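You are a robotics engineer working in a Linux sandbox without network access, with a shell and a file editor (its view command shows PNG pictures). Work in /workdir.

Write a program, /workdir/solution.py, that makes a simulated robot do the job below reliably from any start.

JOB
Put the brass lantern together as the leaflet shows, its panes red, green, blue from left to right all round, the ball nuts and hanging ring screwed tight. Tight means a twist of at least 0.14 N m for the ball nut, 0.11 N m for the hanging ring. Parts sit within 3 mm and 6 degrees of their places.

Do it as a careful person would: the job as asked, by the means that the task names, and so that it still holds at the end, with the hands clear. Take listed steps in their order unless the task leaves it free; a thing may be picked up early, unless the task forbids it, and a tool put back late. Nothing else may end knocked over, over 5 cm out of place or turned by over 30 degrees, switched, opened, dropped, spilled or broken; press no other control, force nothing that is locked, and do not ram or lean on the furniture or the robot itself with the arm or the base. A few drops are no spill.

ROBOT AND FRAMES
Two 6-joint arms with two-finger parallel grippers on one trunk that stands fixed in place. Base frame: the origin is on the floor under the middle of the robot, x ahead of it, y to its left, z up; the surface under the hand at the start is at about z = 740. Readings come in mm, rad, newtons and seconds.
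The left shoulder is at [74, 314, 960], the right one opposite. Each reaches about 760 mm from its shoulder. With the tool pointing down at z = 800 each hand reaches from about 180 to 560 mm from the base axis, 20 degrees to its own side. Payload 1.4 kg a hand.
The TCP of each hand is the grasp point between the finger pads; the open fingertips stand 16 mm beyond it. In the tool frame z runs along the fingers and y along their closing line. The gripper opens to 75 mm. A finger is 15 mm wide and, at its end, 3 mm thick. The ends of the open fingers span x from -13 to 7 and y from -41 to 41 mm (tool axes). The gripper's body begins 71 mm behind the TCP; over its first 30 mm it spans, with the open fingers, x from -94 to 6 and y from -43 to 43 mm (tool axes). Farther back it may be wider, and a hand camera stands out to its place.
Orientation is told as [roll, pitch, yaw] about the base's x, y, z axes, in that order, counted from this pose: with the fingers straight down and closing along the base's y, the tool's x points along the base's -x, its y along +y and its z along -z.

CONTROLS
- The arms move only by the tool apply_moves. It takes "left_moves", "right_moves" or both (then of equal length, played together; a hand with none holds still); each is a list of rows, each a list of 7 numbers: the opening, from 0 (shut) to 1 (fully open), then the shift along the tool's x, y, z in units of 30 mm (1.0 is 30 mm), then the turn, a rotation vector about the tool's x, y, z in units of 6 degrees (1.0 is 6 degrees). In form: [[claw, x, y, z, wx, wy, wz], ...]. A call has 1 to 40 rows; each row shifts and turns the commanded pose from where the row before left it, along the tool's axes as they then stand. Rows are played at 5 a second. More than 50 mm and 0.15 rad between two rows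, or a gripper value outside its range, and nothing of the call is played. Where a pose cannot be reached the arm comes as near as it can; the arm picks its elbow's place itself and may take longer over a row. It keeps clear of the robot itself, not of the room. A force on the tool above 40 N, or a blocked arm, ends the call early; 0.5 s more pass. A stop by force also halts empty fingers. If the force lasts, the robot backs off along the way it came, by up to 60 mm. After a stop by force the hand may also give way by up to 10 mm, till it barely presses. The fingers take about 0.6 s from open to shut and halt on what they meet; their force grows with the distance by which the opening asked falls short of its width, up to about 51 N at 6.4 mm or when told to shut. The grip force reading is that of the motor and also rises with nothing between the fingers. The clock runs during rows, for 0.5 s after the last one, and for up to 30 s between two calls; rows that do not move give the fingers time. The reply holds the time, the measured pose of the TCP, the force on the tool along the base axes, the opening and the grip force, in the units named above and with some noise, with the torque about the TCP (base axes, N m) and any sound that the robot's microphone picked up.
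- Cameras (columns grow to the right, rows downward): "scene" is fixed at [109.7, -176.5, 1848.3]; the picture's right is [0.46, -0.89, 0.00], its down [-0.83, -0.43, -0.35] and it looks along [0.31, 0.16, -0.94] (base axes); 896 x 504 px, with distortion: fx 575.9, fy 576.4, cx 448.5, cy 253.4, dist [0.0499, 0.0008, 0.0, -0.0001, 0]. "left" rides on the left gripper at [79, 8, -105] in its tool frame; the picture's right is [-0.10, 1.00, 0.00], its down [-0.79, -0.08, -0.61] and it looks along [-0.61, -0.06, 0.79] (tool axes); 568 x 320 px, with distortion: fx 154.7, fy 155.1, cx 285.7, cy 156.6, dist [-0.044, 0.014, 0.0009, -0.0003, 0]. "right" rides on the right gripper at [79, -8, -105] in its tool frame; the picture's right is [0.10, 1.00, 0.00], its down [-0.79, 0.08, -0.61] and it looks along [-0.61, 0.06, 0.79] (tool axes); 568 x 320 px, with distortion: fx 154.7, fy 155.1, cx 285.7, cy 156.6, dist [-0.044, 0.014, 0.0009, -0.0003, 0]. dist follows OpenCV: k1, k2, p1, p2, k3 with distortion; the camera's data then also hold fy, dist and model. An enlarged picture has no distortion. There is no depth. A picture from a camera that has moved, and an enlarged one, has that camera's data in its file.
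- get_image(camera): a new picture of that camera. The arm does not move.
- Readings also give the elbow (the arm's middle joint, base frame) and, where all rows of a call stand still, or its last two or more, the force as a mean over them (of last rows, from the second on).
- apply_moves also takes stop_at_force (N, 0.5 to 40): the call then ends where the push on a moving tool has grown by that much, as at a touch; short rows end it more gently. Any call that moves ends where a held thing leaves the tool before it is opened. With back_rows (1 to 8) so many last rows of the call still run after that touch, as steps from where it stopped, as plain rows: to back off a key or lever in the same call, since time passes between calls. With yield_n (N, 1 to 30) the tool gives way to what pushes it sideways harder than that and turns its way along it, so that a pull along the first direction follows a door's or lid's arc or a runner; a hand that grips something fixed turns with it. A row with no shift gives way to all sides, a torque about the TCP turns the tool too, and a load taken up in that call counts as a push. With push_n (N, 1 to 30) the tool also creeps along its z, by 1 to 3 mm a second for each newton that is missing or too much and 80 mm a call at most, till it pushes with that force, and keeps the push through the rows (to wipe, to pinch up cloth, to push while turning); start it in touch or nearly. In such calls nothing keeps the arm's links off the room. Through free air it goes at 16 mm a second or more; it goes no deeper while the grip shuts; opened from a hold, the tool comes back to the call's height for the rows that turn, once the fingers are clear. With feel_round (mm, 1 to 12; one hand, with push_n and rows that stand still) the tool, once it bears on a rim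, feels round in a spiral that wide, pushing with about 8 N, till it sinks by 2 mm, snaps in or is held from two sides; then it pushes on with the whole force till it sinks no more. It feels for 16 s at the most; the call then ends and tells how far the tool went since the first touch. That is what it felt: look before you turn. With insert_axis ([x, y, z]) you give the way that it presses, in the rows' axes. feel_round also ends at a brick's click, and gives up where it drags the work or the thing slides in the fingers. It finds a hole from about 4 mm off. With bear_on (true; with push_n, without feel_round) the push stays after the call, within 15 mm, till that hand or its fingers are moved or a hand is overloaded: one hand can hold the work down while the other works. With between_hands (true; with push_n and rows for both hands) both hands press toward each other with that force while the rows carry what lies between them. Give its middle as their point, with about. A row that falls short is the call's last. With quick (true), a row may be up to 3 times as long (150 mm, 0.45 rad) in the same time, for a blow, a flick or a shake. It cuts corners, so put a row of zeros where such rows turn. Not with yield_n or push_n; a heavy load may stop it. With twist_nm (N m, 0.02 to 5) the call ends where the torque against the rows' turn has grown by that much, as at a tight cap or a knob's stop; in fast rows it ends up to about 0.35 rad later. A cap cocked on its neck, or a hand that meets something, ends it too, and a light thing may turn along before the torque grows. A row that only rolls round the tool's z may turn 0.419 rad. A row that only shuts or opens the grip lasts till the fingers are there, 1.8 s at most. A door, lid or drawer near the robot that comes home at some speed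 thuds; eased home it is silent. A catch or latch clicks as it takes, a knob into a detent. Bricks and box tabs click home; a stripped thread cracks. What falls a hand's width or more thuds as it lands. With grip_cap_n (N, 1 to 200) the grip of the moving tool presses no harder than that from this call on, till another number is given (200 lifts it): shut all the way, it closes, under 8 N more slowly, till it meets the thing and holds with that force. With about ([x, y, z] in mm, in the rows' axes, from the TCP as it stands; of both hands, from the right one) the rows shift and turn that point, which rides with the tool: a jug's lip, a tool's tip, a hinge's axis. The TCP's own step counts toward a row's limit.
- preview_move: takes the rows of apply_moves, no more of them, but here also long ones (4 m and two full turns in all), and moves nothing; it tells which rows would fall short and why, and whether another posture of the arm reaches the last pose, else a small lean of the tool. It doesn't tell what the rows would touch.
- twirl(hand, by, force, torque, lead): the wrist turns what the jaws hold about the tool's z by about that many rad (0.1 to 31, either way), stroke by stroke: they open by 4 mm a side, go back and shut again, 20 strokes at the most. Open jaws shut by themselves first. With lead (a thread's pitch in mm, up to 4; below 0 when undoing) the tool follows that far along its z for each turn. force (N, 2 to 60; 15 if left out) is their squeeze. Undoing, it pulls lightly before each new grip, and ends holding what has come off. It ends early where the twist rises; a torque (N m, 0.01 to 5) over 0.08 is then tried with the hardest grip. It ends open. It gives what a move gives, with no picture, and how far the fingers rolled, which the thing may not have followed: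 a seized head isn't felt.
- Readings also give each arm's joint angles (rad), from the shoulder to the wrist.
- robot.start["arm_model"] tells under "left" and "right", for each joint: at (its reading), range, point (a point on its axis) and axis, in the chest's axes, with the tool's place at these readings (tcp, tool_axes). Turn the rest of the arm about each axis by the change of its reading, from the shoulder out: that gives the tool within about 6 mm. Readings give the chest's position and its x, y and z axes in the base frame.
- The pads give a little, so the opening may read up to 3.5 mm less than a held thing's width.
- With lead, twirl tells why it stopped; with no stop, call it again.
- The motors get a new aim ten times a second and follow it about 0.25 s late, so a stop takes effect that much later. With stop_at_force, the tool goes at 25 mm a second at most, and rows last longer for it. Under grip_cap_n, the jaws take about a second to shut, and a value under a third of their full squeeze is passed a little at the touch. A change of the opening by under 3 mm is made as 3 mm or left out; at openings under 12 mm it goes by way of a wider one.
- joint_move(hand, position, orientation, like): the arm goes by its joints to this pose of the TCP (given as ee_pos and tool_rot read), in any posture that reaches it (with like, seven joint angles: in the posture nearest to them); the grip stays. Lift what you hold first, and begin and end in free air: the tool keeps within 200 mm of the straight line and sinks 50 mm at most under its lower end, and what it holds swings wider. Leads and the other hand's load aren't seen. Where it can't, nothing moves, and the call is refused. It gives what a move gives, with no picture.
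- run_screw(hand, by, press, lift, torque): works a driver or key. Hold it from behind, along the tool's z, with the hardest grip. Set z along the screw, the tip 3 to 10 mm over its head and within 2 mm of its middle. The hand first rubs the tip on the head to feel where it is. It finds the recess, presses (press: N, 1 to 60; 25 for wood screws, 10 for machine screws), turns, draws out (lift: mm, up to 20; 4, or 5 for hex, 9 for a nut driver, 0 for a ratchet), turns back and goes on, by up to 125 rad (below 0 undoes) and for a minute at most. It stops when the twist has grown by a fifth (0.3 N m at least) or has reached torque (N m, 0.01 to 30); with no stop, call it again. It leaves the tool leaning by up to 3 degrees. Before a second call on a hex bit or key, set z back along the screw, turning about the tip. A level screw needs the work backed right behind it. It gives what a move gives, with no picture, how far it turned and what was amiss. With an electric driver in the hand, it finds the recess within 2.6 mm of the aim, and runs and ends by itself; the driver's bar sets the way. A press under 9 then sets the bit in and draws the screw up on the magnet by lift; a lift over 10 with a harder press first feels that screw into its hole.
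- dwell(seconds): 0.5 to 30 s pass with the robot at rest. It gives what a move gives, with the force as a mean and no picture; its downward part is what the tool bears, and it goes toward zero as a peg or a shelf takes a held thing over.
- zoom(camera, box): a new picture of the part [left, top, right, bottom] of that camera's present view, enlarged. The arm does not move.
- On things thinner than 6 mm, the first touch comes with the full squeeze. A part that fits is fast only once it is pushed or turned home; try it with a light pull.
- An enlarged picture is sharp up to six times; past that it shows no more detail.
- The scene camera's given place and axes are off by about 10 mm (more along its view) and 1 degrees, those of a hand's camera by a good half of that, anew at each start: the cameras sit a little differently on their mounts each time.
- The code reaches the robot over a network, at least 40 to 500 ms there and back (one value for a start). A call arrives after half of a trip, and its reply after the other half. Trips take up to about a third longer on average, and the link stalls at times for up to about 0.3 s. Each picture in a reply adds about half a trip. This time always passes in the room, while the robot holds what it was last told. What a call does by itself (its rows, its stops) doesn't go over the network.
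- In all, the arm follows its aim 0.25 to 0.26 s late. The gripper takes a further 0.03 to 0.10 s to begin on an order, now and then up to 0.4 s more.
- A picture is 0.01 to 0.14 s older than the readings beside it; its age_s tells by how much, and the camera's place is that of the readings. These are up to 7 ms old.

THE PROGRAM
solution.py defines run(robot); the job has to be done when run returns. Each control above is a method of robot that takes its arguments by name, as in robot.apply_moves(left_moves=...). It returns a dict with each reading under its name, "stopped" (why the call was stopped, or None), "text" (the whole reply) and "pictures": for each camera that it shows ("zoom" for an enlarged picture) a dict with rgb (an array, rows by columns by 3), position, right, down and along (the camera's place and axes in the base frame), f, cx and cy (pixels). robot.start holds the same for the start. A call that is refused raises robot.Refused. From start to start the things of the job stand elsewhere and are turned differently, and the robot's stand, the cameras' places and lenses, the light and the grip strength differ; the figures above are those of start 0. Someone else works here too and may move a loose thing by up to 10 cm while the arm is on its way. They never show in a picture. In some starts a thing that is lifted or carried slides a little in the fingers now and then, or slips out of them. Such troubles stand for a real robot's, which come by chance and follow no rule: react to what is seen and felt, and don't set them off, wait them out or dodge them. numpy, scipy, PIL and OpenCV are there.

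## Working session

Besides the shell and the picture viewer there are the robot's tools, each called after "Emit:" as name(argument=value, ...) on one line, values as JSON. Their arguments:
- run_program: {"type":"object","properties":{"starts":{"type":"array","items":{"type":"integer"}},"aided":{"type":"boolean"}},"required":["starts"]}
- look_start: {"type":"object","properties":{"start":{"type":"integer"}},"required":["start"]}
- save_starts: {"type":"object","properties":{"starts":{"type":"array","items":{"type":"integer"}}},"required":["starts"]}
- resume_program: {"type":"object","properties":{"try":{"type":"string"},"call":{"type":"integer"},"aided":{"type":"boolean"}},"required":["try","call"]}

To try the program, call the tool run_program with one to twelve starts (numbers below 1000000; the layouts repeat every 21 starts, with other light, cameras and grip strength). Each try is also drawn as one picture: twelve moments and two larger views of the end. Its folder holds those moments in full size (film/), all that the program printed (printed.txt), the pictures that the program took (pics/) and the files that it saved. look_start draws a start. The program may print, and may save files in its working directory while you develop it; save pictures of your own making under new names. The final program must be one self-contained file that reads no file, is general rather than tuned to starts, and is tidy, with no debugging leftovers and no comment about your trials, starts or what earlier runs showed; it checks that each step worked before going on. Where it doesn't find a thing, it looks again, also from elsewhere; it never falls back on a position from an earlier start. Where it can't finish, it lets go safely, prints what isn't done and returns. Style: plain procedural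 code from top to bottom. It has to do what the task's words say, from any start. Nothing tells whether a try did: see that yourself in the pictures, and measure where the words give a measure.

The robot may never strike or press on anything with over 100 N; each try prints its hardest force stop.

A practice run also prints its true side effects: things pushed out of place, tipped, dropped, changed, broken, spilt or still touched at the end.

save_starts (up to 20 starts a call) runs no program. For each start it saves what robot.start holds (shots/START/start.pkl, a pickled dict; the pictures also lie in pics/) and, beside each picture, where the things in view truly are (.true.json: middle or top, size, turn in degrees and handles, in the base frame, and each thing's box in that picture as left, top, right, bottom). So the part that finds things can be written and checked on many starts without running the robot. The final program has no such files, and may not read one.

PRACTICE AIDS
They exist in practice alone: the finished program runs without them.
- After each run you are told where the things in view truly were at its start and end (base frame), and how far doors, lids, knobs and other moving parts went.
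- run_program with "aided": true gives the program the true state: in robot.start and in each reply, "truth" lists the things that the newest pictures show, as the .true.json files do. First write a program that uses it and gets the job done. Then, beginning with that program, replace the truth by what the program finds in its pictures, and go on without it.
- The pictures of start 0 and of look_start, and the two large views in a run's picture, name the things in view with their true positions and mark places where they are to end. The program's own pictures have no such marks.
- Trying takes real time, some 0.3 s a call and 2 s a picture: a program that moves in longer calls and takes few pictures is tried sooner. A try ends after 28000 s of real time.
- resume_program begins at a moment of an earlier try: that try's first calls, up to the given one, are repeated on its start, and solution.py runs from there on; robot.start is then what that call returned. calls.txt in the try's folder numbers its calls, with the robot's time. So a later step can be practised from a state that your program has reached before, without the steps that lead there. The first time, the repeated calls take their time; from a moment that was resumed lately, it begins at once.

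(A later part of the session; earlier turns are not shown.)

```bash
cd /workdir/dev; cat src/30_arm.py; cat src/70_grip.py
```

```text
# ---------------------------------------------------------------- the arms

LOWEST = np.array([-2.5, -0.4, 0.7, -1.46, 0.3, -1.98])
HIGHEST = np.array([2.9, 1.98, 2.9, 1.47, 2.85, 1.98])
STIFFNESS = np.array([80, 80, 80, 10, 10, 10]) * 1000.0
FOREARM = np.hypot(245, 60)


def shoulder(hand):
    return shift(60, 300 * SIDE[hand], 960)


def links(hand, q):
    """Poses of the forearm, the wrist and the tool of the ideal arm at joint angles q."""
    side, q = SIDE[hand], np.moveaxis(q, -1, 0)
    upper = shoulder(hand) @ spin(Z, -side * q[0]) @ shift(20) @ spin(Y, q[1])
    forearm = upper @ shift(z=264) @ spin(Y, q[2] - PI / 2)
    wrist = forearm @ shift(245, 0, 60) @ spin(Y, q[3] - PI / 2)
    tool = wrist @ shift(z=-74) @ spin(X, side * (q[4] - PI / 2)) @ spin(Z, side * q[5]) @ shift(-44, 0, -166.3) @ DOWN
    return forearm, wrist, tool


def ideal_joints(hand, tool):
    """Joint angles of the ideal arm for tool poses. Out of reach, the elbow comes out beyond its end."""
    side = SIDE[hand]
    centre = (inv(shoulder(hand)) @ tool @ shift(-44, 0, -166.3))[..., :3, 3]
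    heading = heading_of(centre)
    local = spin(Z, -heading) @ tool
    pitch = np.arctan2(-local[..., 0, 2], -local[..., 2, 2])
    lean = np.arcsin(np.clip(local[..., 1, 2], -1, 1))
    out = np.hypot(centre[..., 0], centre[..., 1]) - 20 + 74 * np.sin(pitch)
    up = centre[..., 2] + 74 * np.cos(pitch)
    bend = np.arccos(np.clip((out ** 2 + up ** 2 - 264 ** 2 - FOREARM ** 2) / (2 * 264 * FOREARM), -1, 1))
    lift = np.arctan2(out, up) - np.arctan2(FOREARM * np.sin(bend), 264 + FOREARM * np.cos(bend))
    elbow = bend + np.arctan2(60, 245)
    roll = heading_of((spin(X, -lean) @ spin(Y, -pitch) @ local @ DOWN)[..., :3, 0])
    return np.stack([-side * heading, lift, elbow, pitch + PI - lift - elbow, PI / 2 + side * lean, side * roll], -1)


def stand(hand, errors):
    """How far the arm's foot is off. The errors are six each for the joints, the foot and the camera."""
    return shoulder(hand) @ twist(errors[6:12]) @ inv(shoulder(hand))


def true_links(hand, q, errors=None):
    errors = arms[hand]['errors'] if errors is None else errors
    return stand(hand, errors) @ np.array(links(hand, q + errors[:6]))


def joints_for(hand, tool):
    """The joint readings at which the tool truly has this pose."""
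    errors = arms[hand]['errors']
    return ideal_joints(hand, inv(stand(hand, errors)) @ tool) - errors[:6]


def leeway(q):
    """How far the joints are from their ends."""
    return np.minimum(q - LOWEST, HIGHEST - q).min(-1)


def lead(hand, q, force):
    """How far the command has to lie beyond the joint angles q for the tool to push with this force."""
    places = links(hand, q + 0.001 * np.eye(7, 6))[2][:, :3, 3]
    return (places[:6] - places[6]) / 0.001 @ force / STIFFNESS


def read_pose(hand):
    roll, pitch, yaw = job['readings'][hand + '_tool_rot']
    return at(job['readings'][hand + '_ee_pos']) @ spin(Z, yaw) @ spin(Y, pitch) @ spin(X, roll) @ DOWN


def read_joints(hand):
    return ideal_joints(hand, read_pose(hand))


def tool_pose(hand):
    return true_links(hand, read_joints(hand))[2]


def goal_pose(hand):
    return true_links(hand, arms[hand]['goal'])[2]


def gap(hand):
    return job['readings'][hand + '_grip_width']


def call(control, **arguments):
    reply = getattr(job['robot'], control)(**arguments)
    if 'left_ee_pos' in reply:
        job['readings'] = reply
    return reply


def restart(hand):
    """After a call that moved the command by itself: takes the arm's place as its command."""
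    arms[hand].update(goal=read_joints(hand), trim=np.zeros(6), aim=read_pose(hand))


def take_up_slack(hand):
    """Makes the next moves count from where the arm is, whatever sag and friction hold it off its goal."""
    arm, q = arms[hand], read_joints(hand)
    arm.update(goal=q, trim=np.clip(arm['trim'] + arm['goal'] - q, -0.12, 0.12))


def play(hand, goals, **options):
    """Plays one row for each set of joint angles. Tells whether all were played in full."""
    arm = arms[hand]
    for first in range(0, len(goals), 40):
        batch = np.array(goals[first:first + 40])
        aims = links(hand, batch + arm['trim'])[2]
        steps = untwist(inv(np.concatenate([[arm['aim']], aims[:-1]])) @ aims) / np.repeat([30, 6 * DEG], 3)
        rows = [[arm['opening'] / 75, *step] for step in steps.round(6).tolist()]
        reply = call('apply_moves', **{hand + '_moves': rows}, **options)
        arm.update(goal=batch[-1], aim=aims[-1])
        if reply['stopped'] or 'short' in reply['text']:
            restart(hand)
            return False
    return True


def paced(hand, path, pace):
    """Rows along a fine path of joint angles, eased at both ends; a pace of 1 is full speed."""
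    tools = links(hand, path)[2]
    steps = untwist(inv(tools[:-1]) @ tools[1:])
    effort = np.max([norm(steps[:, :3], axis=1) / 45, norm(steps[:, 3:], axis=1) / 0.135,
                     abs(np.diff(path, axis=0)).max(1) / 0.2], 0)
    length = np.r_[0, np.cumsum(effort)]
    count = int(length[-1] / pace) + (3 if length[-1] > pace / 2 else 1)
    speeds = np.minimum(np.minimum(np.arange(count) + 1, count - np.arange(count)) / 2, 1)
    marks = np.cumsum(speeds) / speeds.sum() * length[-1]
    return list(np.stack([np.interp(marks, length, joint) for joint in path.T], 1))


def glide(hand, *poses, pace=0.3, **options):
    """Moves the tool along straight lines through the poses."""
    goals, start = [], goal_pose(hand)
    for pose in poses:
        path = joints_for(hand, between(start, pose, np.linspace(0, 1, 30)))
        if leeway(path).min() < -0.1:
            return False
        goals, start = goals + paced(hand, path, pace), pose
    return play(hand, goals, **options)


def settle(hand, pose, tolerance=0.9):
    """Corrects the command until the readings have the tool at the pose."""
    for _ in range(3):
        if norm(tool_pose(hand)[:3, 3] - pose[:3, 3]) < tolerance:
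            break
        take_up_slack(hand)
        glide(hand, pose)


def set_fingers(hand, opening, **options):
    arms[hand]['opening'] = float(np.clip(opening, 0, 75))
    play(hand, [arms[hand]['goal']], **options)


# ---------------------------------------------------------------- picking and putting down

# The cup is held from inside, told by a width below zero: fingers round it would not pass between the posts.
WIDTH = {'frame': 24.5, 'cup': -29, 'candle': 36, 'pane': 5, 'crown': 28.5, 'dome': 22, 'nut': 21.5, 'ring': 21.5}
SQUEEZE = {'frame': 200, 'cup': 200, 'candle': 30, 'pane': 45, 'crown': 60, 'dome': 60, 'nut': 30, 'ring': 30}
SPARE, PANE_WIDTH = 18.0, 52.0
# Where and how wide a part is gripped to stand it up.
WAIST = {'ring': (4.5, 21.5), 'nut': (7, 21.5), 'candle': (42, 36), 'cup': (14, 45), 'dome': (79, 22)}
# The heights over its seat at which a part is steered on the way in.
STAGES = {'cup': (136, 50, 11), 'candle': (134, 26), 'pane': (122, 116), 'crown': (34, 21), 'dome': (42, 13),
          'nut': (18, 13), 'ring': (15, 13)}


def grip_poses(point, yaw, pitch, depth):
    """Tool poses that put the fingertips that deep past the point. They close level and lean about that line."""
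    return point @ spin(Z, yaw) @ spin(Y, pitch) @ DOWN @ shift(1, 0, depth - 16)


def screw_grip(yaw, height=0.0):
    return shift(z=height + 20.0) @ spin(Z, yaw) @ DOWN


def grips_on(part):
    """The ways to hold a part for setting it in, as tool poses in its axes, and what each costs."""
    kind = part['kind']
    if kind == 'pane':
        yaw, pitch, offset = combos([0, PI], np.linspace(-0.7, 0.7, 15), [-4, 0, 4, 8])
        return grip_poses(shift(z=102), yaw, pitch, 8) @ shift(offset), abs(pitch) + 0.03 * abs(offset)
    if kind == 'crown':
        side, yaw, pitch = combos(np.arange(6), [-PI / 2, PI / 2], np.linspace(-0.6, 0.6, 7))
        depth = np.clip(lowest_point(part) - TABLE - 6, 3, 6)
        return grip_poses(SIDES[side] @ shift(52.4, 0, 4), yaw, pitch, depth), 1.5 * abs(pitch)
    if kind in ('nut', 'ring'):
        yaw = around(24 if kind == 'nut' else 2)
        return screw_grip(yaw), 0 * yaw
    if kind == 'cup':
        yaw = around(24)
        return grip_poses(shift(z=24), yaw, -0.25, 11) @ shift(-1), 0 * yaw
    height, depth, pitches = {'candle': (57, 6, np.linspace(-0.6, 0.2, 9)),
                              'dome': (79, 5, np.linspace(-0.9, 0.9, 10))}[kind]
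    yaw, pitch = combos(around(24), pitches)
    return grip_poses(shift(z=height), yaw, pitch, depth), 0.5 * abs(pitch)


def seats_like(kind, seat):
    """All poses in the frame that are as good as this seat."""
    return seat @ spin(Z, around({'pane': 2, 'crown': 3, 'dome': 6}.get(kind, 24)))


def within_reach(hand, seat):
    """The ring's seat, leaning toward the shoulder as little as the wrist needs at that height."""
    pose = job['frame']['pose'] @ seat
    toward = heading_of(apply(inv(pose), [shoulder(hand)[:3, 3]])[0])
    leans = shift(z=9) @ spin(Z, toward) @ spin(Y, np.arange(8) * DEG)
    fits = joints_for(hand, pose @ leans @ screw_grip(PI, 5))[:, 3] < HIGHEST[3] - 0.005
    return seat @ leans[fits.argmax()] @ spin(Z, -toward) @ shift(z=-9)


def hover(kind, seats, height):
    """The pose(s) at that height over the seats. A pane waits inside its slot at first, clear of the studs."""
    inward = 0.27 * (kind == 'pane' and height == STAGES[kind][0])
    return at(-inward * seats[..., :3, 3] * (1, 1, 0)) @ seats @ shift(z=height)


def seat_costs(hand, part, seats, grips, margin=-1):
    """The cost of setting the part in at each of the seats (columns) with each of the grips (rows)."""
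    kind = part['kind']
    way = np.stack([hover(kind, seats, height) for height in (STAGES[kind][0], STAGES[kind][-1], 3)], 1)
    routes = job['frame']['pose'] @ way @ grips[:, None, None]
    starts = routes[:, :, 0].reshape(-1, 16).round(2) + 0.0
    _, first, same = np.unique(starts, axis=0, return_index=True, return_inverse=True)
    blocks = obstacles(hand, [part, job['frame']] if kind == 'cup' else [part], False)
    costs = penalties(hand, routes.reshape(-1, 3, 4, 4)[first], abs(WIDTH[kind]) + 3, blocks, margin, 9)
    costs = costs[same.ravel()].reshape(len(grips), len(seats))
    if kind == 'cup':
        heading = heading_of((seats @ grips[:, None])[..., :3, 0])
        costs += np.where(np.cos(6 * heading) > 0.7, 1 - np.cos(3 * heading), np.inf)
    if kind in ('nut', 'ring'):
        costs += abs(SIDE[hand] * joints_for(hand, routes[:, :, 0])[..., 5] - 1) / 3
    return costs


def lowest_point(part):
    return apply(part['pose'], MODELS[part['kind']]['faces'].reshape(-1, 3))[:, 2].min()


def pick_costs(hand, part, grips, width, ignore=(), spare=SPARE):
    tools = part['pose'] @ grips
    routes = np.stack([tools @ shift(z=-45), tools @ shift(z=-20), tools, shift(z=35) @ tools], 1)
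    ground = max(lowest_point(part) - 8, TABLE - 2) if part['kind'] == 'crown' else lowest_point(part)
    return penalties(hand, routes, abs(width + spare), obstacles(hand, [part, *ignore], False), 0, 10, ground)


def holds(hand, part):
    return max(abs(part['width']) - 5, 0.8) < gap(hand) < abs(part['width']) + 4


def is_empty(hand):
    return abs(gap(hand) - arms[hand]['opening']) < 0.8


def shut_on(hand, part):
    set_fingers(hand, 0 if part['width'] > 0 else 6 - part['width'], grip_cap_n=SQUEEZE[part['kind']])
    arms[hand]['part'] = part if holds(hand, part) else None
    return holds(hand, part)


def grasp(hand, part, grip, width, spare=SPARE):
    """Checks the part's place once more from just before it, and shuts the fingers on it."""
    kind = part['kind']
    set_fingers(hand, abs(width + spare))
    if not travel(hand, part['pose'] @ grip @ shift(z=-45)):
        return False
    near = snap(hand, middle_of(part), SIZE[kind] + 20)
    nudge = shift_to_edges(near, resting_body(kind, part['pose'], 1, 1)['model'], part['pose'], 10)
    found = resting_body(kind, at(nudge) @ part['pose'], 2.0, 0.7 * DEG)
    fit([near], [found], shakes=[0.01])
    if found['score'] < 0.42:
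        return False
    part.update(pose=found['pose'], grip=grip, width=width)
    tool = part['pose'] @ grip
    take_up_slack(hand)
    if glide(hand, tool @ shift(z=-20)):
        settle(hand, tool @ shift(z=-20))
        glide(hand, tool, pace=0.2)
        if shut_on(hand, part):
            return True
    let_go(hand, width + spare, -45 * tool[:3, 2])
    return False


def let_go(hand, opening, retreat):
    arms[hand]['part'] = None
    for _ in range(3):
        set_fingers(hand, abs(opening), grip_cap_n=200)
        if abs(gap(hand) - arms[hand]['opening']) < 3:
            break
    glide(hand, at(retreat) @ goal_pose(hand))


def lift(hand):
    """Lifts the part. If it slides so far that the grip changes, it is set back."""
    part, tool = arms[hand]['part'], goal_pose(hand)
    glide(hand, shift(z=35) @ tool, pace=0.2)
    if holds(hand, part):
        return True
    if not is_empty(hand):
        glide(hand, shift(z=6) @ tool, pace=0.15, stop_at_force=22)
    let_go(hand, part['width'] + SPARE, 40 * Z)
    return False


def held_pose(hand):
    return tool_pose(hand) @ inv(arms[hand]['part']['grip'])


def still_holds(hand):
    """Tells whether the part may still be in the fingers; if not, notes where to look for it."""
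    part = arms[hand]['part']
    if part is not None and not holds(hand, part):
        call('dwell', seconds=1)
        if is_empty(hand):
            part.update(pose=shift(*held_pose(hand)[:2, 3], TABLE), fallen=True)
            arms[hand]['part'] = None
    return arms[hand]['part'] is not None


def varied(part, costs):
    """The costs, jumbled the more the more often the part has been tried."""
    return costs + 0.4 * part.get('tries', 0) * job['random'].random(len(costs))


def pick_for(hand, part, seat):
    """Picks the part with a grip that lets it be set in. Gives None if there is no such grip.

    A pane at the end of the arm's reach is leaned in its holder, as little as will do.
    """
    kind = part['kind']
    grips, own_costs = grips_on(part)
    for lean in np.outer([0, 2, 3.5, 5, 7] if kind == 'pane' else [0], [-DEG, DEG]).ravel()[1:]:
        leaning, spare = spin(X, lean) @ grips, SPARE + 200 * abs(lean)
        costs = own_costs + pick_costs(hand, part, leaning, WIDTH[kind], spare=spare)
        best = np.argsort(costs)[:min(np.isfinite(costs).sum(), 120)]
        if len(best):
            costs = varied(part, costs[best]) + seat_costs(hand, part, seats_like(kind, seat), grips[best]).min(1)
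            if costs.min() < np.inf:
                choice = best[costs.argmin()]
                held = grasp(hand, part, leaning[choice], WIDTH[kind], spare)
                part['grip'] = grips[choice]
                return held and lift(hand)
    return None


def free_spots(hand, part):
    """The places on the table before this arm that lie farthest from other things."""
    x, y = combos(job['table_edge'] + np.arange(100, 201, 25), SIDE[hand] * np.arange(100, 481, 20))
    spots = np.c_[x, y, 0 * x + TABLE]
    room = distance_to(obstacles(hand, [part], False), spots + 15 * Z)
    merit = np.minimum(room, 130) - 0.3 * abs(norm(spots[:, :2] - shoulder(hand)[:2, 3], axis=1) - 300)
    return np.array(distinct(at(spots[np.argsort(-merit)]), 'nut', 4))


def best_rest(hand, part, grips, costs, width):
    """The grip and the pose in which to put the part down: nearly upright, or else lying handy for a slanting grip."""
    kind, spots, blocks = part['kind'], free_spots(hand, part), obstacles(hand, [part], False)
    places = (spots[:, None] @ spin(Z, around(12))).reshape(-1, 4, 4)
    slanting = places[:, None] @ grip_poses(shift(12, 0, 10), PI, -0.75, 4) @ shift(z=np.array([-45, 0]))
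    handy = np.minimum(penalties(hand, slanting, abs(width + SPARE), blocks, 0, 12), 6)
    tips = np.outer([-1, 1], [0, 9, 18, 100] + [27] * (kind in ('nut', 'dome'))).ravel()[1:] * DEG
    index, tip = combos(np.arange(len(grips)), tips)
    leaning = grounded(kind, spin(grips[index, :3, 1], tip), 1.0)
    leaning = spin(Z, -heading_of(leaning[:, :3, 2])) @ leaning
    usable = np.flatnonzero((leaning @ grips[index])[:, 2, 2] < -0.4)
    choice, place = combos(usable, np.arange(len(places)))
    index, tip, rests = index[choice], abs(tip[choice]), places[place] @ leaning[choice]
    tools = rests @ grips[index]
    routes = np.stack([shift(z=30) @ tools, tools, tools @ shift(z=-45)], 1)
    costs = costs[index] + np.where(tip < 1, 10 * tip, 8 + 2 * handy[place]) + 0.01 * place
    costs += penalties(hand, routes, abs(width + SPARE), blocks, 0, 12)
    if not np.isfinite(costs).any():
        raise RuntimeError('there is no way to put the %s down' % kind)
    return grips[index[costs.argmin()]], rests[costs.argmin()]


def turning_grips(part, by_loop):
    """The ways to take a part from above to stand it up, and its width there."""
    height, width = (LOOP[2, 3], 36) if by_loop else WAIST[part['kind']]
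    yaws = [-PI / 2, PI / 2] if by_loop else heading_of(part['pose'][2]) + around(24)
    grips = grip_poses(shift(z=height), *combos(yaws, np.arange(-2.5, 2.51, 0.1)), 4)
    tools = part['pose'] @ grips
    usable = (tools[:, 2, 2] < -0.5) & (abs(tools[:, 2, 1]) < (0.2 if by_loop else 0.6))
    if part['kind'] == 'ring' and not by_loop:
        x, y, z = apply(inv(grips) @ LOOP, spin(Z, around(24))[:, :3, 0] * 16.3).T
        usable &= ~((abs(y) > 7.5) & (z < 19) & (x < 10) & (x > np.interp(z, FINGER[:, 0], FINGER[:, 1]) - 3)).any(0)
    if part['kind'] == 'dome':
        usable &= distance_to(np.array(BLOCKS['dome']), apply(grips, FINGER_POINTS + Y * 13)).min(1) > 0
    return grips[usable], width


def stand_up(hand, part):
    """Brings a part that lies or is hard to reach to a free spot, as nearly upright as the wrist can turn it."""
    small = [each for each in job['parts'] if each['kind'] in ('nut', 'ring') and 'seat' not in each]
    ways = [(False, ()), (False, small)] * (part['kind'] in WAIST) + [(True, small)] * (part['kind'] == 'ring')
    for by_loop, brushed in ways:
        grips, width = turning_grips(part, by_loop)
        costs = pick_costs(hand, part, grips, width, brushed) + 6 * abs((part['pose'] @ grips)[:, 2, 1])
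        grips, costs = grips[costs < np.inf], costs[costs < np.inf]
        if len(grips):
            best = np.union1d(np.argsort(costs + 4 * grips[:, 2, 2])[:24], np.argsort(costs)[:8])
            grip, rest = best_rest(hand, part, grips[best], costs[best], width)
            if grasp(hand, part, grip, width) and lift(hand):
                put_down(hand, rest)
            return
    raise RuntimeError('the %s cannot be reached' % part['kind'])


def put_down(hand, rest):
    part = arms[hand]['part']
    tool = rest @ part['grip']
    if not travel(hand, shift(z=30) @ tool) and holds(hand, part):
        raise RuntimeError('there is no way to put the %s down' % part['kind'])
    if not still_holds(hand):
        return False
    settle(hand, shift(z=30) @ tool)
    tips = apply(tool, [(x, y, 16) for x in (-6, 7.5) for y in (-20, 20)])[:, 2].min()
    glide(hand, shift(z=max(-2, TABLE + 2 - tips)) @ tool, pace=0.15)
    part['pose'] = rest
    let_go(hand, max(part['width'], 36 * (part['kind'] == 'ring'), key=abs) + SPARE, -45 * tool[:3, 2])
    return True


def set_aside(hand):
    """Puts down on a free spot what the hand holds."""
    if still_holds(hand):
        part = arms[hand]['part']
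        put_down(hand, best_rest(hand, part, part['grip'][None], np.zeros(1), part['width'])[1])


def hand_over(giver, pane, grips, costs):
    """Holds the pane out for the other hand to take its upper end by the faces, or else puts it down."""
    taker, random, count = other(giver), job['random'], 2000
    places = at(random.uniform((280, -150, 860), (440, 150, 1020), (count, 3)))
    places = places @ spin(random.uniform(-2, 2, (count, 3)))
    away = shift(z=np.array([0, -45]))
    giving = penalties(giver, (places @ pane['grip'])[:, None] @ away, 75, obstacles(giver, (), False), 15, 40)
    places, giving = places[np.argsort(giving)[:200]], np.sort(giving)[:200]
    giving += 2 * SIDE[giver] * (places @ pane['grip'])[:, 1, 2]
    routes = (places[:, None] @ grips).reshape(-1, 1, 4, 4) @ away
    taking = penalties(taker, routes, SPARE, obstacles(taker, [pane], False), 15, 40)
    costs = giving[:, None] + costs + taking.reshape(len(places), -1)
    place, grip = np.unravel_index(costs.argmin(), costs.shape)
    park(taker)
    if costs.min() < np.inf and travel(giver, places[place] @ pane['grip']) and still_holds(giver):
        pane['pose'], held = held_pose(giver), {key: pane[key] for key in ('grip', 'width')}
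        if grasp(taker, pane, grips[grip], WIDTH['pane']):
            let_go(giver, held['width'] + SPARE, -45 * goal_pose(giver)[:3, 2])
            park(giver)
            return
        pane.update(held)
        park(taker)
    set_aside(giver)


def pick_flat(pane, seat):
    """Lifts a pane that lies flat across its width, and passes it on until the left hand holds it by the faces."""
    height, yaw, side, lean = combos([15, 30, 45], [-PI / 2, PI / 2], [-1, 1], np.linspace(-0.4, 0.6, 6))
    grips = grip_poses(shift(z=height), yaw, side * (PI / 2 + lean), 4 - 5 * abs(lean))
    ways = [(hand, end) for hand in SIDE for end in (np.eye(4), TURNOVER['pane'])]
    costs = np.array([pick_costs(hand, pane, end @ grips, PANE_WIDTH) for hand, end in ways])
    costs += 0.02 * height + 2 * abs(lean) + 3 * (grips[:, 2, 0] < 0)
    if costs.min() == np.inf:
        raise RuntimeError('the pane cannot be reached')
    way, grip = np.unravel_index(costs.argmin(), costs.shape)
    hand, pane['pose'] = ways[way][0], pane['pose'] @ ways[way][1]
    park(other(hand))
    if grasp(hand, pane, grips[grip], PANE_WIDTH) and lift(hand):
        grips, costs = (each[1::4] for each in grips_on(pane))
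        if hand == 'left':
            hand_over('left', pane, grips, 0 * costs)
            pane['grip'] = TURNOVER['pane'] @ pane['grip']
        if still_holds('right'):
            hand_over('right', pane, grips, costs + seat_costs('left', pane, seats_like('pane', seat), grips).min(1))


# ---------------------------------------------------------------- bringing the frame within reach

def work_place():
    """A free spot where both hands reach over the finished lantern."""
    x, y = combos(max(280, job['table_edge'] + 80) + np.arange(0, 21, 5), np.arange(85, 111, 5))
    blocks = np.array([row for part in job['parts'] if part is not job['frame']
                       for row in placed(BLOCKS[part['kind']], part['pose'])])
    crowding = np.clip(135 - distance_to(blocks, np.c_[x, y, 0 * x + TABLE + 15]), 0, None)
    best = (np.hypot(x - 280, y - 100) + 3 * crowding).argmin()
    return np.array([x[best], y[best], TABLE])


def pull_choices(hand, step):
    """The best grip on a post for pulling the frame by the step, and by shares of it, with their costs."""
    frame, choices = job['frame'], []
    post, height, yaw, pitch = combos(np.arange(6), [85, 105, 125], [0, PI], np.linspace(-0.8, 0.8, 17))
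    grips = grip_poses(CORNERS[post] @ shift(63.5, 0, height), yaw, pitch, 12)
    tools = frame['pose'] @ grips
    trailing = 1 - (frame['pose'] @ CORNERS[post])[:, :3, 0] @ unit(step)
    digging = np.clip(unit(tools[:, :3, :3] @ (44, 0, 200)) @ unit(step) + 0.35, 0, None)
    costs = 2 * trailing + 4 * digging + 0.5 * abs(pitch) + 0.004 * height
    costs += penalties(hand, tools[:, None] @ shift(z=np.array([-45, -20, 0])), WIDTH['frame'] + SPARE,
                       obstacles(hand, (), False), 3, 9)
    for share in (1, 0.7, 0.4):
        routes = at(np.linspace(0, share, 5)[:, None] * step) @ tools[:, None]
        routes = np.concatenate([routes[:, :1] @ shift(z=-45), routes, routes[:, -1:] @ shift(z=-50)], 1)
        total = costs + 6 * (1 - share)
        total += penalties(hand, routes, WIDTH['frame'], obstacles(hand, [frame], False), 15, 35)
        choices.append((total.min(), hand, grips[total.argmin()], share))
    return choices


def drag(hand, step):
    """Drags the held frame. The soft joints are led by the force that it takes, and by a lift that eases it."""
    take_up_slack(hand)
    start, count, force = tool_pose(hand), int(norm(step) / 45) + 1, 4 * unit(step) + 6 * Z
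    for stage in range(count + 4):
        pose = at(min(stage / count, 1) * step) @ start
        q = joints_for(hand, pose)
        if not play(hand, paced(hand, np.linspace(arms[hand]['goal'], q + lead(hand, q, force), 10), 0.2)):
            break
        lag = (pose - tool_pose(hand))[:3, 3] * (1, 1, 0)
        if norm(lag) > 60 or (stage >= count and norm(lag) < 5):
            break
        force += np.clip(0.12 * lag, -2, 2)
    play(hand, paced(hand, np.linspace(arms[hand]['goal'], read_joints(hand), 5), 0.2))
    job['frame']['pose'] = at((tool_pose(hand) - start)[:3, 3] * (1, 1, 0)) @ job['frame']['pose']


def pull_frame(step):
    """Slides the frame by a post, by that step or as much of it as an arm can."""
    choices = pull_choices('left', step) + pull_choices('right', step)
    cost, hand, grip, share = min(choices, key=lambda choice: choice[0])
    if cost == np.inf:
        raise RuntimeError('the frame cannot be reached')
    park(other(hand))
    if grasp(hand, job['frame'], grip, WIDTH['frame']):
        drag(hand, share * step)
        let_go(hand, WIDTH['frame'] + SPARE, -50 * goal_pose(hand)[:3, 2])
    follow_frame(hand, 1)


def follow_frame(hand, count):
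    """Measures the frame anew after it has been moved."""
    for _ in range(3):
        pose = job['frame']['pose']
        job['places'].append(np.r_[pose[:2, 3], heading_of(pose[:3, 0])])
        if sight_frame(hand, count):
            return
        find_frame()
    raise RuntimeError('the frame could not be measured')


def fetch_frame():
    end = work_place()
    for _ in range(6):
        step = end - job['frame']['pose'][:3, 3]
        if norm(step) < 14:
            break
        pull_frame((step + 20 * X) * (1, 0, 0) if step[0] < -60 and abs(step[1]) > 30 else step)
    job['studs known'] = False
    for hand in SIDE:
        park(other(hand))
        if not sight_frame(hand, 4):
            follow_frame(hand, 4)
```

```bash
cd /workdir/dev; cat src/40_plan.py; sed -n 1,75p ../runs/030_start130/printed.txt | cut -c1-200; cat tools.py | head -80; cat e18.py
```

```text
# ---------------------------------------------------------------- keeping clear

def other(hand):
    return 'left' if hand == 'right' else 'right'


def placed(blocks, pose):
    blocks = np.array(blocks)
    blocks[:, :16] = (blocks[:, :16].reshape(-1, 4, 4) @ inv(pose)).reshape(-1, 16)
    return list(blocks)


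def parts_of(kind, colour=None):
    return [part for part in job['parts'] if part['kind'] == kind and colour in (None, part['colour'])]


def pose_of(part):
    """Parts that are built in ride with the frame."""
    return job['frame']['pose'] @ part['seat'] if 'seat' in part else part['pose']


def obstacles(hand, ignore=(), other_arm=True):
    """The robot's trunk and other arm, the room, and all parts that are known and not in this hand."""
    blocks = [block(300, 520, 0, 872, shift(-128)), block(200, 200, 0, 1400, shift(-150)),
              drum(105, -900, 40, shoulder(hand)), drum(105, -900, 290, shoulder(other(hand)))] + job['room']
    if other_arm:
        forearm, wrist, tool = true_links(other(hand), arms[other(hand)]['goal'])
        blocks += [block(185, 55, -20, 115, forearm @ shift(120)), drum(55, -120, 50, wrist),
                   block(65, 70, -200, -35, tool @ shift(-44)), block(40, 55, -35, 30, tool @ shift(-20)),
                   block(55, 30, -145, -90, tool @ shift(55))]
    for part in job['parts']:
        if not any(part is skipped for skipped in (*ignore, arms[hand]['part'])):
            blocks += placed(BLOCKS[part['kind']], pose_of(part))
    return np.array(blocks)


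def distance_to(blocks, points):
    """Distance from each point to the nearest block."""
    flat = points.reshape(-1, 3).astype(np.float32)
    low, high = flat.min(0), flat.max(0)
    nearest = np.full(len(flat), 200, np.float32)
    for row in blocks.astype(np.float32):
        pose, half, radius = row[:16].reshape(4, 4), row[16:19], row[19]
        span = abs(pose[:3, :3]) @ (high - low) / 2
        if (abs(pose[:3, :3] @ (low + high) / 2 + pose[:3, 3]) - span - half).max() > 90:
            continue
        x, y, z = abs(pose[:3, :3] @ flat.T + pose[:3, 3:]) - (half - (radius, radius, 0))[:, None].astype(np.float32)
        flank = np.hypot(np.maximum(x, 0), np.maximum(y, 0)) + np.minimum(np.maximum(x, y), 0) - radius
        outside = np.hypot(np.maximum(flank, 0), np.maximum(z, 0))
        nearest = np.minimum(nearest, outside + np.minimum(np.maximum(flank, z), 0))
    return nearest.reshape(points.shape[:-1])


def clearance(hand, q, blocks, opening, load=None, ground=TABLE):
    """Least distance from the arm at joint angles q to the blocks and the ground. Fingertips may brush the ground."""
    forearm, wrist, tool = true_links(hand, q)
    fingers = FINGER_POINTS + Y * opening / 2
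    hand_points = np.vstack([fingers, fingers * (1, -1, 1)] + ([] if load is None else [load]) + [BODY_BALLS[:, :3]])
    points = np.concatenate([apply(tool, hand_points), apply(wrist, [(0, 0, 0), (0, 0, -40)]),
                             apply(forearm, [(x, 0, 55) for x in (0, 60, 120, 180)])], -2)
    radii = np.r_[np.zeros(len(hand_points) - len(BODY_BALLS)), BODY_BALLS[:, 3], [40] * 6]
    heights = points[..., 2] - ground + np.where(radii > 0, -5, 5)
    return (np.minimum(distance_to(blocks, points), heights) - radii).min(-1)


def load_points(hand):
    """Points of the held part, in the tool's axes."""
    part = arms[hand]['part']
    if part is None:
        return None
    corners = np.unique(MODELS[part['kind']]['faces'].reshape(-1, 3).round(1), axis=0)
    return apply(inv(part['grip']), corners[::len(corners) // 50 + 1])


def penalties(hand, routes, opening, blocks, margin=3.0, wanted=12.0, ground=TABLE, load=None):
    """What each route (a row of tool poses) costs for being near a joint's end or an obstacle; inf if it can't be."""
    q = joints_for(hand, routes)
    room = leeway(q).min(1)
    costs = np.full(len(routes), np.inf)
    possible = np.flatnonzero((room > 0) & (abs(np.diff(q, axis=1)).max((1, 2), initial=0) < 1.6))
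    for first in range(0, len(possible), 100):
        batch = possible[first:first + 100]
        clear = clearance(hand, q[batch], blocks, opening, load, ground).min(1)
        tight = np.clip(wanted - clear, 0, None) / (wanted - margin)
        strained = np.interp(room[batch], (0, 0.04, 0.15), (1.5, 0.45, 0))
        costs[batch] = np.where(clear < margin, np.inf, tight + strained)
    return costs


def plan(hand, end):
    """Corners of a clear path in joint space from the arm's goal to the end, or None."""
    arm, blocks, load = arms[hand], obstacles(hand), load_points(hand)
    ends = np.array([arm['goal'], end])
    places = true_links(hand, ends)[2][:, :3, 3]
    spare = clearance(hand, ends, blocks, gap(hand), load)

    def is_clear(a, b):
        path = np.linspace(a, b, int(abs(b - a) @ (22, 20, 16, 12, 10, 7)) + 3)
        away = norm(true_links(hand, path)[2][:, None, :3, 3] - places, axis=2)
        needed = np.minimum((np.minimum(spare, 25) - 3 + 0.1 * away).min(1), 22)
        return (clearance(hand, path, blocks, gap(hand), load) > needed).all()

    if is_clear(*ends):
        return list(ends)
    random = np.random.default_rng(0)
    stops = ends[0] + random.uniform(-0.1, 1.1, (600, 1)) * (ends[1] - ends[0])
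    stops += random.normal(size=(600, 6)) * random.uniform(0.1, 0.7, (600, 1))
    stops = stops[leeway(stops) > 0]
    stops = stops[clearance(hand, stops, blocks, gap(hand), load) > 30]
    stops = stops[np.argsort(norm(stops[:, None] - ends, axis=2).sum(1))][:120]
    reached = [], []
    for stop in stops:
        sides = [is_clear(tip, stop) for tip in ends]
        if all(sides):
            return [ends[0], stop, ends[1]]
        if any(sides):
            reached[sides.index(True)].append(stop)
    pairs = sorted(((a, b) for a in reached[0] for b in reached[1]), key=lambda pair: norm(pair[0] - pair[1]))
    return next(([ends[0], a, b, ends[1]] for a, b in pairs[:120] if is_clear(a, b)), None)


def travel(hand, pose):
    """Brings the tool to the pose along a clear path. Tells whether it got there."""
    arm, end = arms[hand], joints_for(hand, pose)
    corners = plan(hand, end)
    if corners is None:
        return False
    pace = 0.9 if arm['part'] is None else 0.6
    goals = [q for a, b in zip(corners, corners[1:]) for q in paced(hand, np.linspace(a, b, 40), pace)]
    if arm['part'] is None and abs(arm['trim']).max() < 0.02:
        arm['trim'] = np.zeros(6)
    return play(hand, goals)


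[58 143s r233 c30]  grasp r frame gap 24.0 65 nudge 1.0 -1.1 0.5 fit -0.0 -0.1 -0.3 0.0 -0.1 -0.3 p29
[65 158s r261 c30] drag [-223.    0.    0.] went [-224.   -1.    5.] turn [ 0. -0.  0.]  F[-4,0,6]W[-5,-3,0] F[-3,0,6]W[-5,-4,-12] F[-3,0,6]W[7,3,-9] F[-2,0,6]W[6,3,-11] F[-2,0,6]W[4,1,-10] F[-2,0,6]W
[69 166s r276 c32] pulled [-223.    0.    0.] [296.4 -27.1 740. ] tilt 0.0 yaw 26.4
[78 186s r300 c34]  grasp l frame gap 24.3 67 nudge 1.2 0.6 -2.3 fit 0.8 2.2 1.9 0.2 0.3 0.3 p34
[83 195s r316 c34] drag [-16. 127.   0.] went [-14. 132.   2.] turn [-0.  1. -0.]  F[-1,4,6]W[0,0,4] F[-1,3,6]W[6,-7,-11] F[-1,3,6]W[-5,0,-9] F[-1,3,6]W[4,-5,-10]
[87 202s r330 c35] pulled [-16. 127.   0.] [281.7 106.5 740. ] tilt 0.0 yaw 26.8
left -0.1 0.1 0.3 0.6 -0.3 1.1 | -2.6 0.4 -1.8 | 0.0 1.3 -3.3
right -0.6 0.7 0.1 2.0 -1.6 -1.5 | 2.6 -0.4 -1.7 | 5.6 1.1 -8.7
[105 247s r396 c41] checkpoint 1cup
[110 256s r408 c41] located cup 429.8 -178.6 760.9 t1 off 5 59/57 
[119 274s r432 c41]  grasp r cup gap 29.7 56 nudge -0.1 2.0 -0.4 fit -0.5 -0.1 1.0 -0.2 -0.0 -0.0 p16
[144 304s r496 c43] steer grip change -3.8 -0.9 -7.2 -0.0 0.0 -0.0 
     125 2.0 1.1 129.7 1.0 -3.7 -0.1 | 63/70/52/67 
     128 -1.2 2.3 51.0 0.9 -4.7 0.5 | 64/65/48/58 
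     131 0.4 -0.6 11.8 -0.5 -5.4 0.2 | 61/65/35/56 
     134 -7.1 0.1 4.5 0.7 -1.0 0.1 | 60/65/43/55 
     137 5.5 -2.6 14.9 -0.5 -6.6 -0.3 | 60/65/28/55 
     140 1.1 -1.6 11.8 0.2 -2.7 -0.3 | 61/65/40/49 
     143 -3.2 -1.2 9.0 0.8 -1.7 0.0 | 61/65/0/57 
[145 307s r500 c43] lower True 11.0(-0.7 -0.4 F-0) 1.2(-0.9 -0.1 F5)
[156 329s r532 c45] NOT SEATED cup
     148 6.7 1.1 4.3 0.6 -10.2 0.1 | 59/68/39/62 WIDE
     151 6.3 0.7 4.5 0.1 -9.6 0.1 | 59/69/41/57 WIDE
[156 329s r532 c45] failed: set_in right from install
[161 345s r551 c46]    sight cup 25 False None
[165 355s r564 c47]    sight cup 130 False None
[169 365s r579 c48]    sight cup 25 False None
[173 372s r589 c49]    sight cup 200 False None
[177 382s r602 c50]    sight cup 25 False None
[271 543s r822 c61]    sight cup 25 False ('[ 638.3 -419.3  765.5] tilt 90.2 yaw -47.7', '33/28')
[275 550s r831 c62]    sight cup 25 False ('[ 651.1 -430.3  768.5] tilt 88.3 yaw -47.1', '28/33')
Stopped: the cup could not be measured. Not built in: crown, dome, cup, candle, pane, pane, pane, pane, pane, pane, ring, nut, nut, nut.
[277 558s r840 c62] end
                                                                                                                                                                                                        

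# ================================================================ development only
import pickle as _pk, time as _tm, os as _os2, sys as _sy
np.set_printoptions(precision=2, suppress=True, linewidth=200)
DEV = {'calls': 0, 'views': [], 'truth': {}, 't0': _tm.time(), 'n': 0}
_call = call
def call(control, **a):
    r = _call(control, **a); DEV['calls'] += 1
    if r.get('truth'): DEV['truth'] = r['truth']
    if r.get('stopped') or 'short' in r['text']:
        print('   !', control, r.get('stopped'), [l for l in r['text'].split('\n') if 'short' in l])
    if r.get('sound'): print('   sound', r['sound'])
    for l in r['text'].split('\n'):
        if 'sound' in l or 'heard' in l: print('   ~', l)
    return r
_make_view = make_view
def make_view(hand, picture):
    v = _make_view(hand, picture); v['rgb'] = picture['rgb']; v['id'] = DEV['calls']; v['truth'] = DEV['truth']
    DEV['views'].append({'hand': hand, 'picture': {k: x for k, x in picture.items() if k != 'rgb'}, 'id': v['id'], 'truth': DEV['truth'], 'errors': {h: arms[h]['errors'].copy() for h in SIDE},
                         'readings': {k: x for k, x in job['readings'].items() if k not in ('pictures', 'text', 'arm_model', 'truth')}})
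    return v
def say(*a): print('[%d %.0fs r%.0f c%.0f]' % (DEV['calls'], job['readings']['t'], _tm.time() - DEV['t0'], _tm.process_time()), *a, flush=True)
def overlay(view, items, scale=1, gamma=.7):
    img = cv2.resize((255 * (view['rgb'][..., ::-1] / 255.) ** gamma).astype(np.uint8), None, fx=scale, fy=scale, interpolation=cv2.INTER_CUBIC)
    if not items: return img
    C = inv(view['camera']); faces = apply(C, np.concatenate([apply(T, m['faces']) for m, T in items] + [view['blinds']]))
    for m, T in items:
        p, _ = outline(m, C @ T, 4 / scale * norm((C @ T)[:3, 3]) / view['lens'][0, 0]); p = p[p[:, 2] > 20]
        u = ((project(view['lens'], p) + .5) * scale - .5).round().astype(int); k = (u >= 0).all(1) & (u < img.shape[1::-1]).all(1)
        k[k] = ~hidden(p[k], faces); img[u[k, 1], u[k, 0]] = (255, 255, 0)
    return img
def sheet(ims, c, path='/tmp/a.png'):
    h = max(i.shape[0] for i in ims); w = max(i.shape[1] for i in ims)
    ims = [np.pad(i, ((0, h - i.shape[0]), (0, w - i.shape[1]), (0, 0))) for i in ims]; ims += [ims[0] * 0] * (-len(ims) % c)
    cv2.imwrite(path, np.vstack([np.hstack(ims[i:i + c]) for i in range(0, len(ims), c)]))
def checkpoint(name):
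    say('checkpoint', name)
    _pk.dump(({k: v for k, v in job.items() if k != 'robot'}, arms, DEV['calls']), open('cp_%s.pkl' % name, 'wb'))
def restore(path, robot=None):
    DEV['dir'] = _os2.path.dirname(path); j, a, n = _pk.load(open(path, 'rb')); job.clear(); job.update(j); arms.update(a); DEV['calls'] = n; job['robot'] = robot
    if robot is not None: print('restored at call', n, 'offset', np.array(robot.start['left_ee_pos']) - job['readings']['left_ee_pos'] if 'left_ee_pos' in robot.start else None)
def save_views(): _pk.dump(DEV['views'], open('views.pkl', 'wb')); _pk.dump(DEV.get('fits'), open('fits.pkl', 'wb')); _pk.dump(DEV.get('lag'), open('lag.pkl', 'wb'))
def replay(rec, errors=None):
    job['readings'] = rec['readings']; DEV['truth'] = rec['truth']; DEV['calls'] = rec['id']
    for h in SIDE: arms[h]['errors'] = (errors or rec['errors'])[h]
    pic = dict(rec['picture'])
    if 'rgb' not in pic: pic['rgb'] = cv2.imread(rec['file'])[..., ::-1]
    v = make_view(rec['hand'], pic); DEV['views'].clear(); return v
def show(T): return '%s tilt %.1f yaw %.1f' % (T[:3, 3].round(1), tilt_of(T) / DEG, heading_of(T[:3, 0]) / DEG)
def six(T): return untwist(T) / np.r_[1, 1, 1, DEG, DEG, DEG]
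NAMES = {'frame': 'lantern frame', 'pane': 'lantern pane', 'cup': 'candle cup', 'candle': 'lantern candle', 'crown': 'crown plate', 'dome': 'lantern dome', 'nut': 'ball nut', 'ring': 'hanging ring'}
def versus(truth, parts=None):
    f = [t for t in truth if t['name'] == NAMES['frame']][0]; F = job['frame']['pose']
    dy = (np.radians(f['yaw']) - heading_of(F[:3, 0]) + PI / 3) % (2 * PI / 3) - PI / 3
    W = shift(*f['centre'][:2]) @ spin(Z, dy) @ shift(-F[0, 3], -F[1, 3]); out = ['frame yaw %.1f' % (dy / DEG)]
    for p in parts or job['parts'][1:]:
        c = apply(W @ pose_of(p), MODELS[p['kind']]['faces'].reshape(-1, 3)); c = (c.min(0) + c.max(0)) / 2
        ts = [t for t in truth if t['name'] == NAMES[p['kind']]]
        if not ts: out.append(p['kind'] + ' ?'); continue
        t = min(ts, key=lambda t: norm(t['centre'] - c))
        out.append('%s%s %s t%.0f/%s' % (p['kind'], p['colour'][0] if p['kind'] == 'pane' else '', (c - t['centre']).round().astype(int).tolist(), tilt_of(pose_of(p)) / DEG, t.get('tilt', '')))
    return '; '.join(out)
def run(robot):
    restore('/workdir/runs/027_start112/cp_9crown.pkl', robot); job['readings'] = robot.start; DEV['calls'] = 395
    for h in SIDE: restart(h); arms[h]['opening'] = gap(h)
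    arms['right']['opening'] = 0
    p = parts_of('crown')[0]; p.update(pose=shift(*tool_pose('right')[:2, 3], TABLE), fallen=True)
    try: install(p, shift(z=POST_TOP))
    finally:
        say('end'); save_views()
```

```bash
cd /workdir/dev; cat t54.py; cat > t56.py <<'E'
import glob, re, collections
C = collections.defaultdict(collections.Counter)
for f in sorted(glob.glob('/workdir/runs/0[12]*_start*/printed.txt') + glob.glob('/workdir/runs/03*_start*/printed.txt')):
    if int(f.split('/')[3][:3]) < 19: continue
    kind = None
    for l in open(f):
        m = re.search(r'checkpoint \d+(\w+)', l)
        if m: kind = m.group(1)
        m = re.search(r'\] (lower|enter) (True|False) (.*)', l)
        if m:
            hs = re.findall(r'(-?[\d.]+)\((-?[\d.]+) (-?[\d.]+) F(-?\d+)\)', m.group(3))
            n = len(hs); C[kind][(m.group(1), m.group(2), n)] += 1
            if (kind != 'pane' and n > 3) or m.group(2) == 'False' or (kind == 'pane' and n > 6): print(f.split('/')[3], kind, m.group(0)[2:230])
for k, c in C.items(): print(k, sorted(c.items()))
E
python3 t56.py
```

```text
import re,glob,collections,numpy as np
dab=collections.defaultdict(list); chk=collections.defaultdict(list); multi=[]
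for d in sorted(glob.glob('../runs/0[123][01579]_start*')):
    if d[8:11] not in ('019','021','027','030'): continue
    L=open(d+'/printed.txt').read().split('\n'); kind=None
    for i,l in enumerate(L):
        m=re.search(r'checkpoint \d+(\w+)',l)
        if m: kind=m[1]
        m=re.search(r'(lower|enter) (True|False) (.*)',l)
        if m:
            H=[(float(a),float(f)) for a,f in re.findall(r'(-?[\d.]+)\([^F]*F(-?\d+)\)',m[3])]
            n={'pane':5,'cup':3,'candle':3,'crown':3,'dome':3,'nut':2,'ring':2}[kind]
            dab[kind].append(H[1])
            if len(H)>n or m[2]=='False': multi.append((kind,d[8:],m[1],m[2],' '.join('%.1f/%d'%h for h in H)))
        if 'SEATED' in l and kind not in('nut','ring'):
            j=i+1
            while re.match(r' +\d+ ',L[j]):
                v=L[j].split(); chk[kind].append((*map(float,v[1:7]),*map(int,v[8].split('/')))); j+=1
np.set_printoptions(precision=1,suppress=True,linewidth=200)
for k in dab: print(k,len(dab[k]),'first dab h',np.percentile([h for h,f in dab[k]],[0,10,50,90,97,100]),'F',np.percentile([f for h,f in dab[k]],[0,10,50,90,97,100]))
for m in sorted(multi): print(*m)
for k in chk:
    c=np.array(chk[k]); print(k,len(c),'abs err p50/p95/max',*[np.percentile(abs(c[:,i]),[50,95,100]) for i in range(5)],'\n    top view',np.sort(c[:,8])[:8],'side view',np.sort(c[:,9])[:8])
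019_start46 pane enter False 116.7(-0.5 0.6 F-0) 111.4(-1.5 1.1 F22) 111.3(-0.3 1.1 F22) 110.9(-1.4 1.6 F23) 110.5(-0.6 0.5 F19) 110.7(0.9 1.6 F20) 110.6(-1.2 1.4 F20) 110.2(1.1 0.8 F20)
019_start46 pane enter False 116.0(0.3 1.1 F-2) 117.6(-0.2 0.3 F-1) 110.5(-5.6 -0.1 F20) 110.1(0.2 0.4 F20) 109.6(-1.5 0.5 F19) 109.7(-0.4 -0.7 F19) 110.2(1.2 0.9 F17) 109.8(-0.2 0.2 F18) 110.0(-0.2 -0.4 F17)
019_start50 pane enter False 116.5(-0.8 0.4 F-3) 110.5(0.7 1.1 F18) 110.3(1.1 1.0 F17) 110.4(0.2 1.1 F18) 110.5(0.4 0.6 F16) 110.3(1.4 1.7 F16) 110.5(-1.4 0.7 F18) 110.7(0.8 0.5 F18)
019_start50 pane enter False 116.6(-0.6 0.9 F-2) 116.8(-0.6 0.1 F-2) 110.4(0.1 -0.3 F19) 110.4(0.7 0.5 F20) 110.6(-0.4 0.4 F17) 110.4(0.5 -0.5 F20) 110.1(0.7 1.1 F20) 110.4(-1.0 0.5 F19) 110.3(1.8 0.4 F20)
019_start50 pane enter False 115.0(0.5 0.5 F-2) 117.2(-0.7 0.4 F-2) 110.7(0.1 0.1 F18) 110.6(0.7 0.1 F18) 110.6(-0.5 1.1 F22) 110.7(-2.6 -0.1 F18) 110.7(2.2 1.4 F20) 111.0(-2.2 0.7 F18) 110.4(2.3 -0.1 F20)
019_start50 pane enter False 117.3(-0.1 0.7 F-2) 115.8(0.4 -0.5 F-1) 110.6(-0.5 -0.9 F17) 110.6(-1.7 -0.5 F16) 110.9(-1.8 0.5 F17) 110.8(-1.5 -1.2 F15) 110.5(-1.4 0.0 F15) 110.7(-1.6 -0.4 F16) 110.4(-1.6 -0.8 F14)
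019_start50 pane enter False 116.5(0.3 -0.1 F-3) 116.0(0.2 0.2 F-1) 115.3(0.3 -1.0 F-2) 110.1(-0.5 -1.3 F15) 110.0(-1.7 -1.3 F16) 110.3(-2.0 -0.4 F15) 110.2(-2.1 -1.2 F15) 110.5(-1.5 -0.3 F13) 110.6(-2.2 -0.0 F14) 110.4(0.0 -1.7 F14)
019_start51 pane enter False 116.7(1.0 -0.7 F2) 110.2(0.7 -1.2 F20) 110.1(0.1 -0.8 F21) 110.1(1.5 -1.4 F21) 110.1(0.6 -0.7 F21) 110.3(1.6 -2.1 F18) 110.2(2.1 -0.1 F20) 110.2(0.5 -1.7 F20)
019_start51 pane enter False 116.9(2.0 -0.3 F-3) 115.3(0.7 -0.2 F2) 110.0(0.9 0.2 F21) 109.9(-0.0 -0.5 F22) 110.4(0.7 -1.0 F20) 110.2(0.1 -0.2 F19) 109.9(0.4 -2.1 F21) 109.7(0.2 -0.2 F20) 109.8(-1.3 -1.6 F21)
019_start51 pane enter False 114.1(-0.0 -1.1 F-1) 116.9(0.3 -0.5 F-2) 110.6(0.2 -1.2 F18) 110.3(0.2 -0.9 F20) 110.5(1.0 -1.1 F20) 110.3(-0.1 -0.6 F22) 110.3(0.8 -1.7 F19) 110.4(0.8 0.5 F19) 110.3(-0.3 -2.2 F20)
019_start53 pane lower True 116.5(0.4 0.5 F-4) 104.4(0.0 -0.5 F1) 67.4(-9.1 -1.1 F10) 67.7(-9.2 -1.0 F-1) 29.6(-13.9 -0.7 F3) 5.1(-14.7 -0.1 F3) -1.2(-14.7 -0.4 F3)
019_start60 cup enter False 11.6(-0.0 -0.1 F1) 4.2(-0.8 -1.0 F12) 4.3(-0.4 0.5 F10) 3.8(-1.9 -0.6 F10) 4.0(-0.6 -1.1 F8) 3.9(-1.0 -0.0 F9) 3.9(-1.9 -0.9 F7) 3.8(-1.2 -0.3 F9)
019_start73 cup lower True 9.6(-0.4 -0.4 F-1) 3.0(-0.8 -2.1 F6) 2.6(0.1 -1.1 F6) 1.9(1.1 -2.6 F4)
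019_start73 pane lower True 114.8(-0.4 0.1 F-0) 102.3(0.3 0.6 F1) 65.8(-0.6 1.1 F5) 66.4(-0.5 0.9 F-3) 29.8(-0.7 1.2 F4) 30.6(-0.6 1.4 F-2) 8.0(-1.0 1.9 F4) 0.8(-1.4 1.9 F10)
019_start73 pane lower True 116.8(0.0 0.7 F2) 110.6(0.7 -1.9 F22) 111.0(1.1 -1.8 F22) 103.9(0.4 0.8 F1) 64.5(0.6 0.8 F1) 25.7(0.5 0.4 F1) 0.8(0.6 -0.1 F6)
021_start102 pane enter False 115.4(0.3 -0.2 F-1) 111.3(-0.3 1.4 F17) 111.3(0.7 0.4 F18) 110.9(0.0 0.9 F17) 111.0(0.5 -0.6 F17) 111.0(-0.8 0.5 F17) 111.5(-1.4 -0.2 F18) 111.0(0.0 0.1 F16)
027_start119 pane enter False 115.2(0.4 0.0 F1) 110.1(-2.6 -0.1 F18) 110.5(-4.1 -1.4 F18) 110.0(-0.3 0.4 F17) 109.6(-1.6 -0.0 F17) 109.7(-0.4 -3.2 F18) 109.7(0.7 -3.8 F17) 109.7(0.6 -4.2 F18)
027_start120 pane enter False 116.2(-0.3 1.0 F-4) 110.5(-6.2 1.3 F13) 109.5(-0.6 -0.0 F13) 109.3(0.9 0.6 F12) 109.2(-0.4 0.1 F12) 109.7(-2.0 3.0 F11) 108.8(0.5 -0.3 F11) 109.2(0.8 0.0 F11)
030_start127 cup enter False 10.2(-0.2 -0.8 F-0) 3.2(-1.9 -1.3 F7) 4.0(0.3 0.1 F9) 3.7(-1.4 0.2 F8) 4.0(1.1 -1.3 F9) 4.1(0.1 0.2 F7) 3.9(-0.9 -1.1 F8) 4.5(2.5 0.3 F7)
030_start131 candle lower True 27.1(0.4 -1.5 F-0) 26.4(-0.6 0.5 F1) 13.3(1.4 1.2 F1) 1.4(0.6 0.8 F5)
030_start131 crown lower True 21.9(-1.1 -0.4 F-2) 15.4(-1.5 -1.1 F12) 10.1(0.2 -0.2 F1) -0.3(0.5 0.6 F3)
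030_start134 pane lower True 115.0(-0.3 1.0 F1) 110.1(-5.0 0.3 F17) 108.7(-3.2 -0.3 F16) 109.2(-0.0 1.6 F16) 108.9(0.8 -0.4 F11) 108.7(0.0 0.5 F17) 108.1(-1.9 0.4 F15) 81.3(-53.5 -1.2 F18) 86.6(-46.2 -1.3 F4) 58.7(-67.3 -1.3 F22) 65.7(-69.9 -1.9 
cup [(('enter', 'False', 8), 2), (('lower', 'True', 2), 44), (('lower', 'True', 3), 3), (('lower', 'True', 4), 1)]
candle [(('lower', 'True', 3), 44), (('lower', 'True', 4), 1)]
pane [(('enter', 'False', 8), 6), (('enter', 'False', 9), 6), (('enter', 'False', 10), 1), (('lower', 'True', 5), 251), (('lower', 'True', 6), 16), (('lower', 'True', 7), 2), (('lower', 'True', 8), 1), (('lower', 'True', 15), 1)]
crown [(('lower', 'True', 3), 43), (('lower', 'True', 4), 1)]
nut [(('lower', 'True', 2), 125), (('lower', 'True', 3), 1)]
dome [(('lower', 'True', 2), 42)]
ring [(('lower', 'True', 2), 42)]
```

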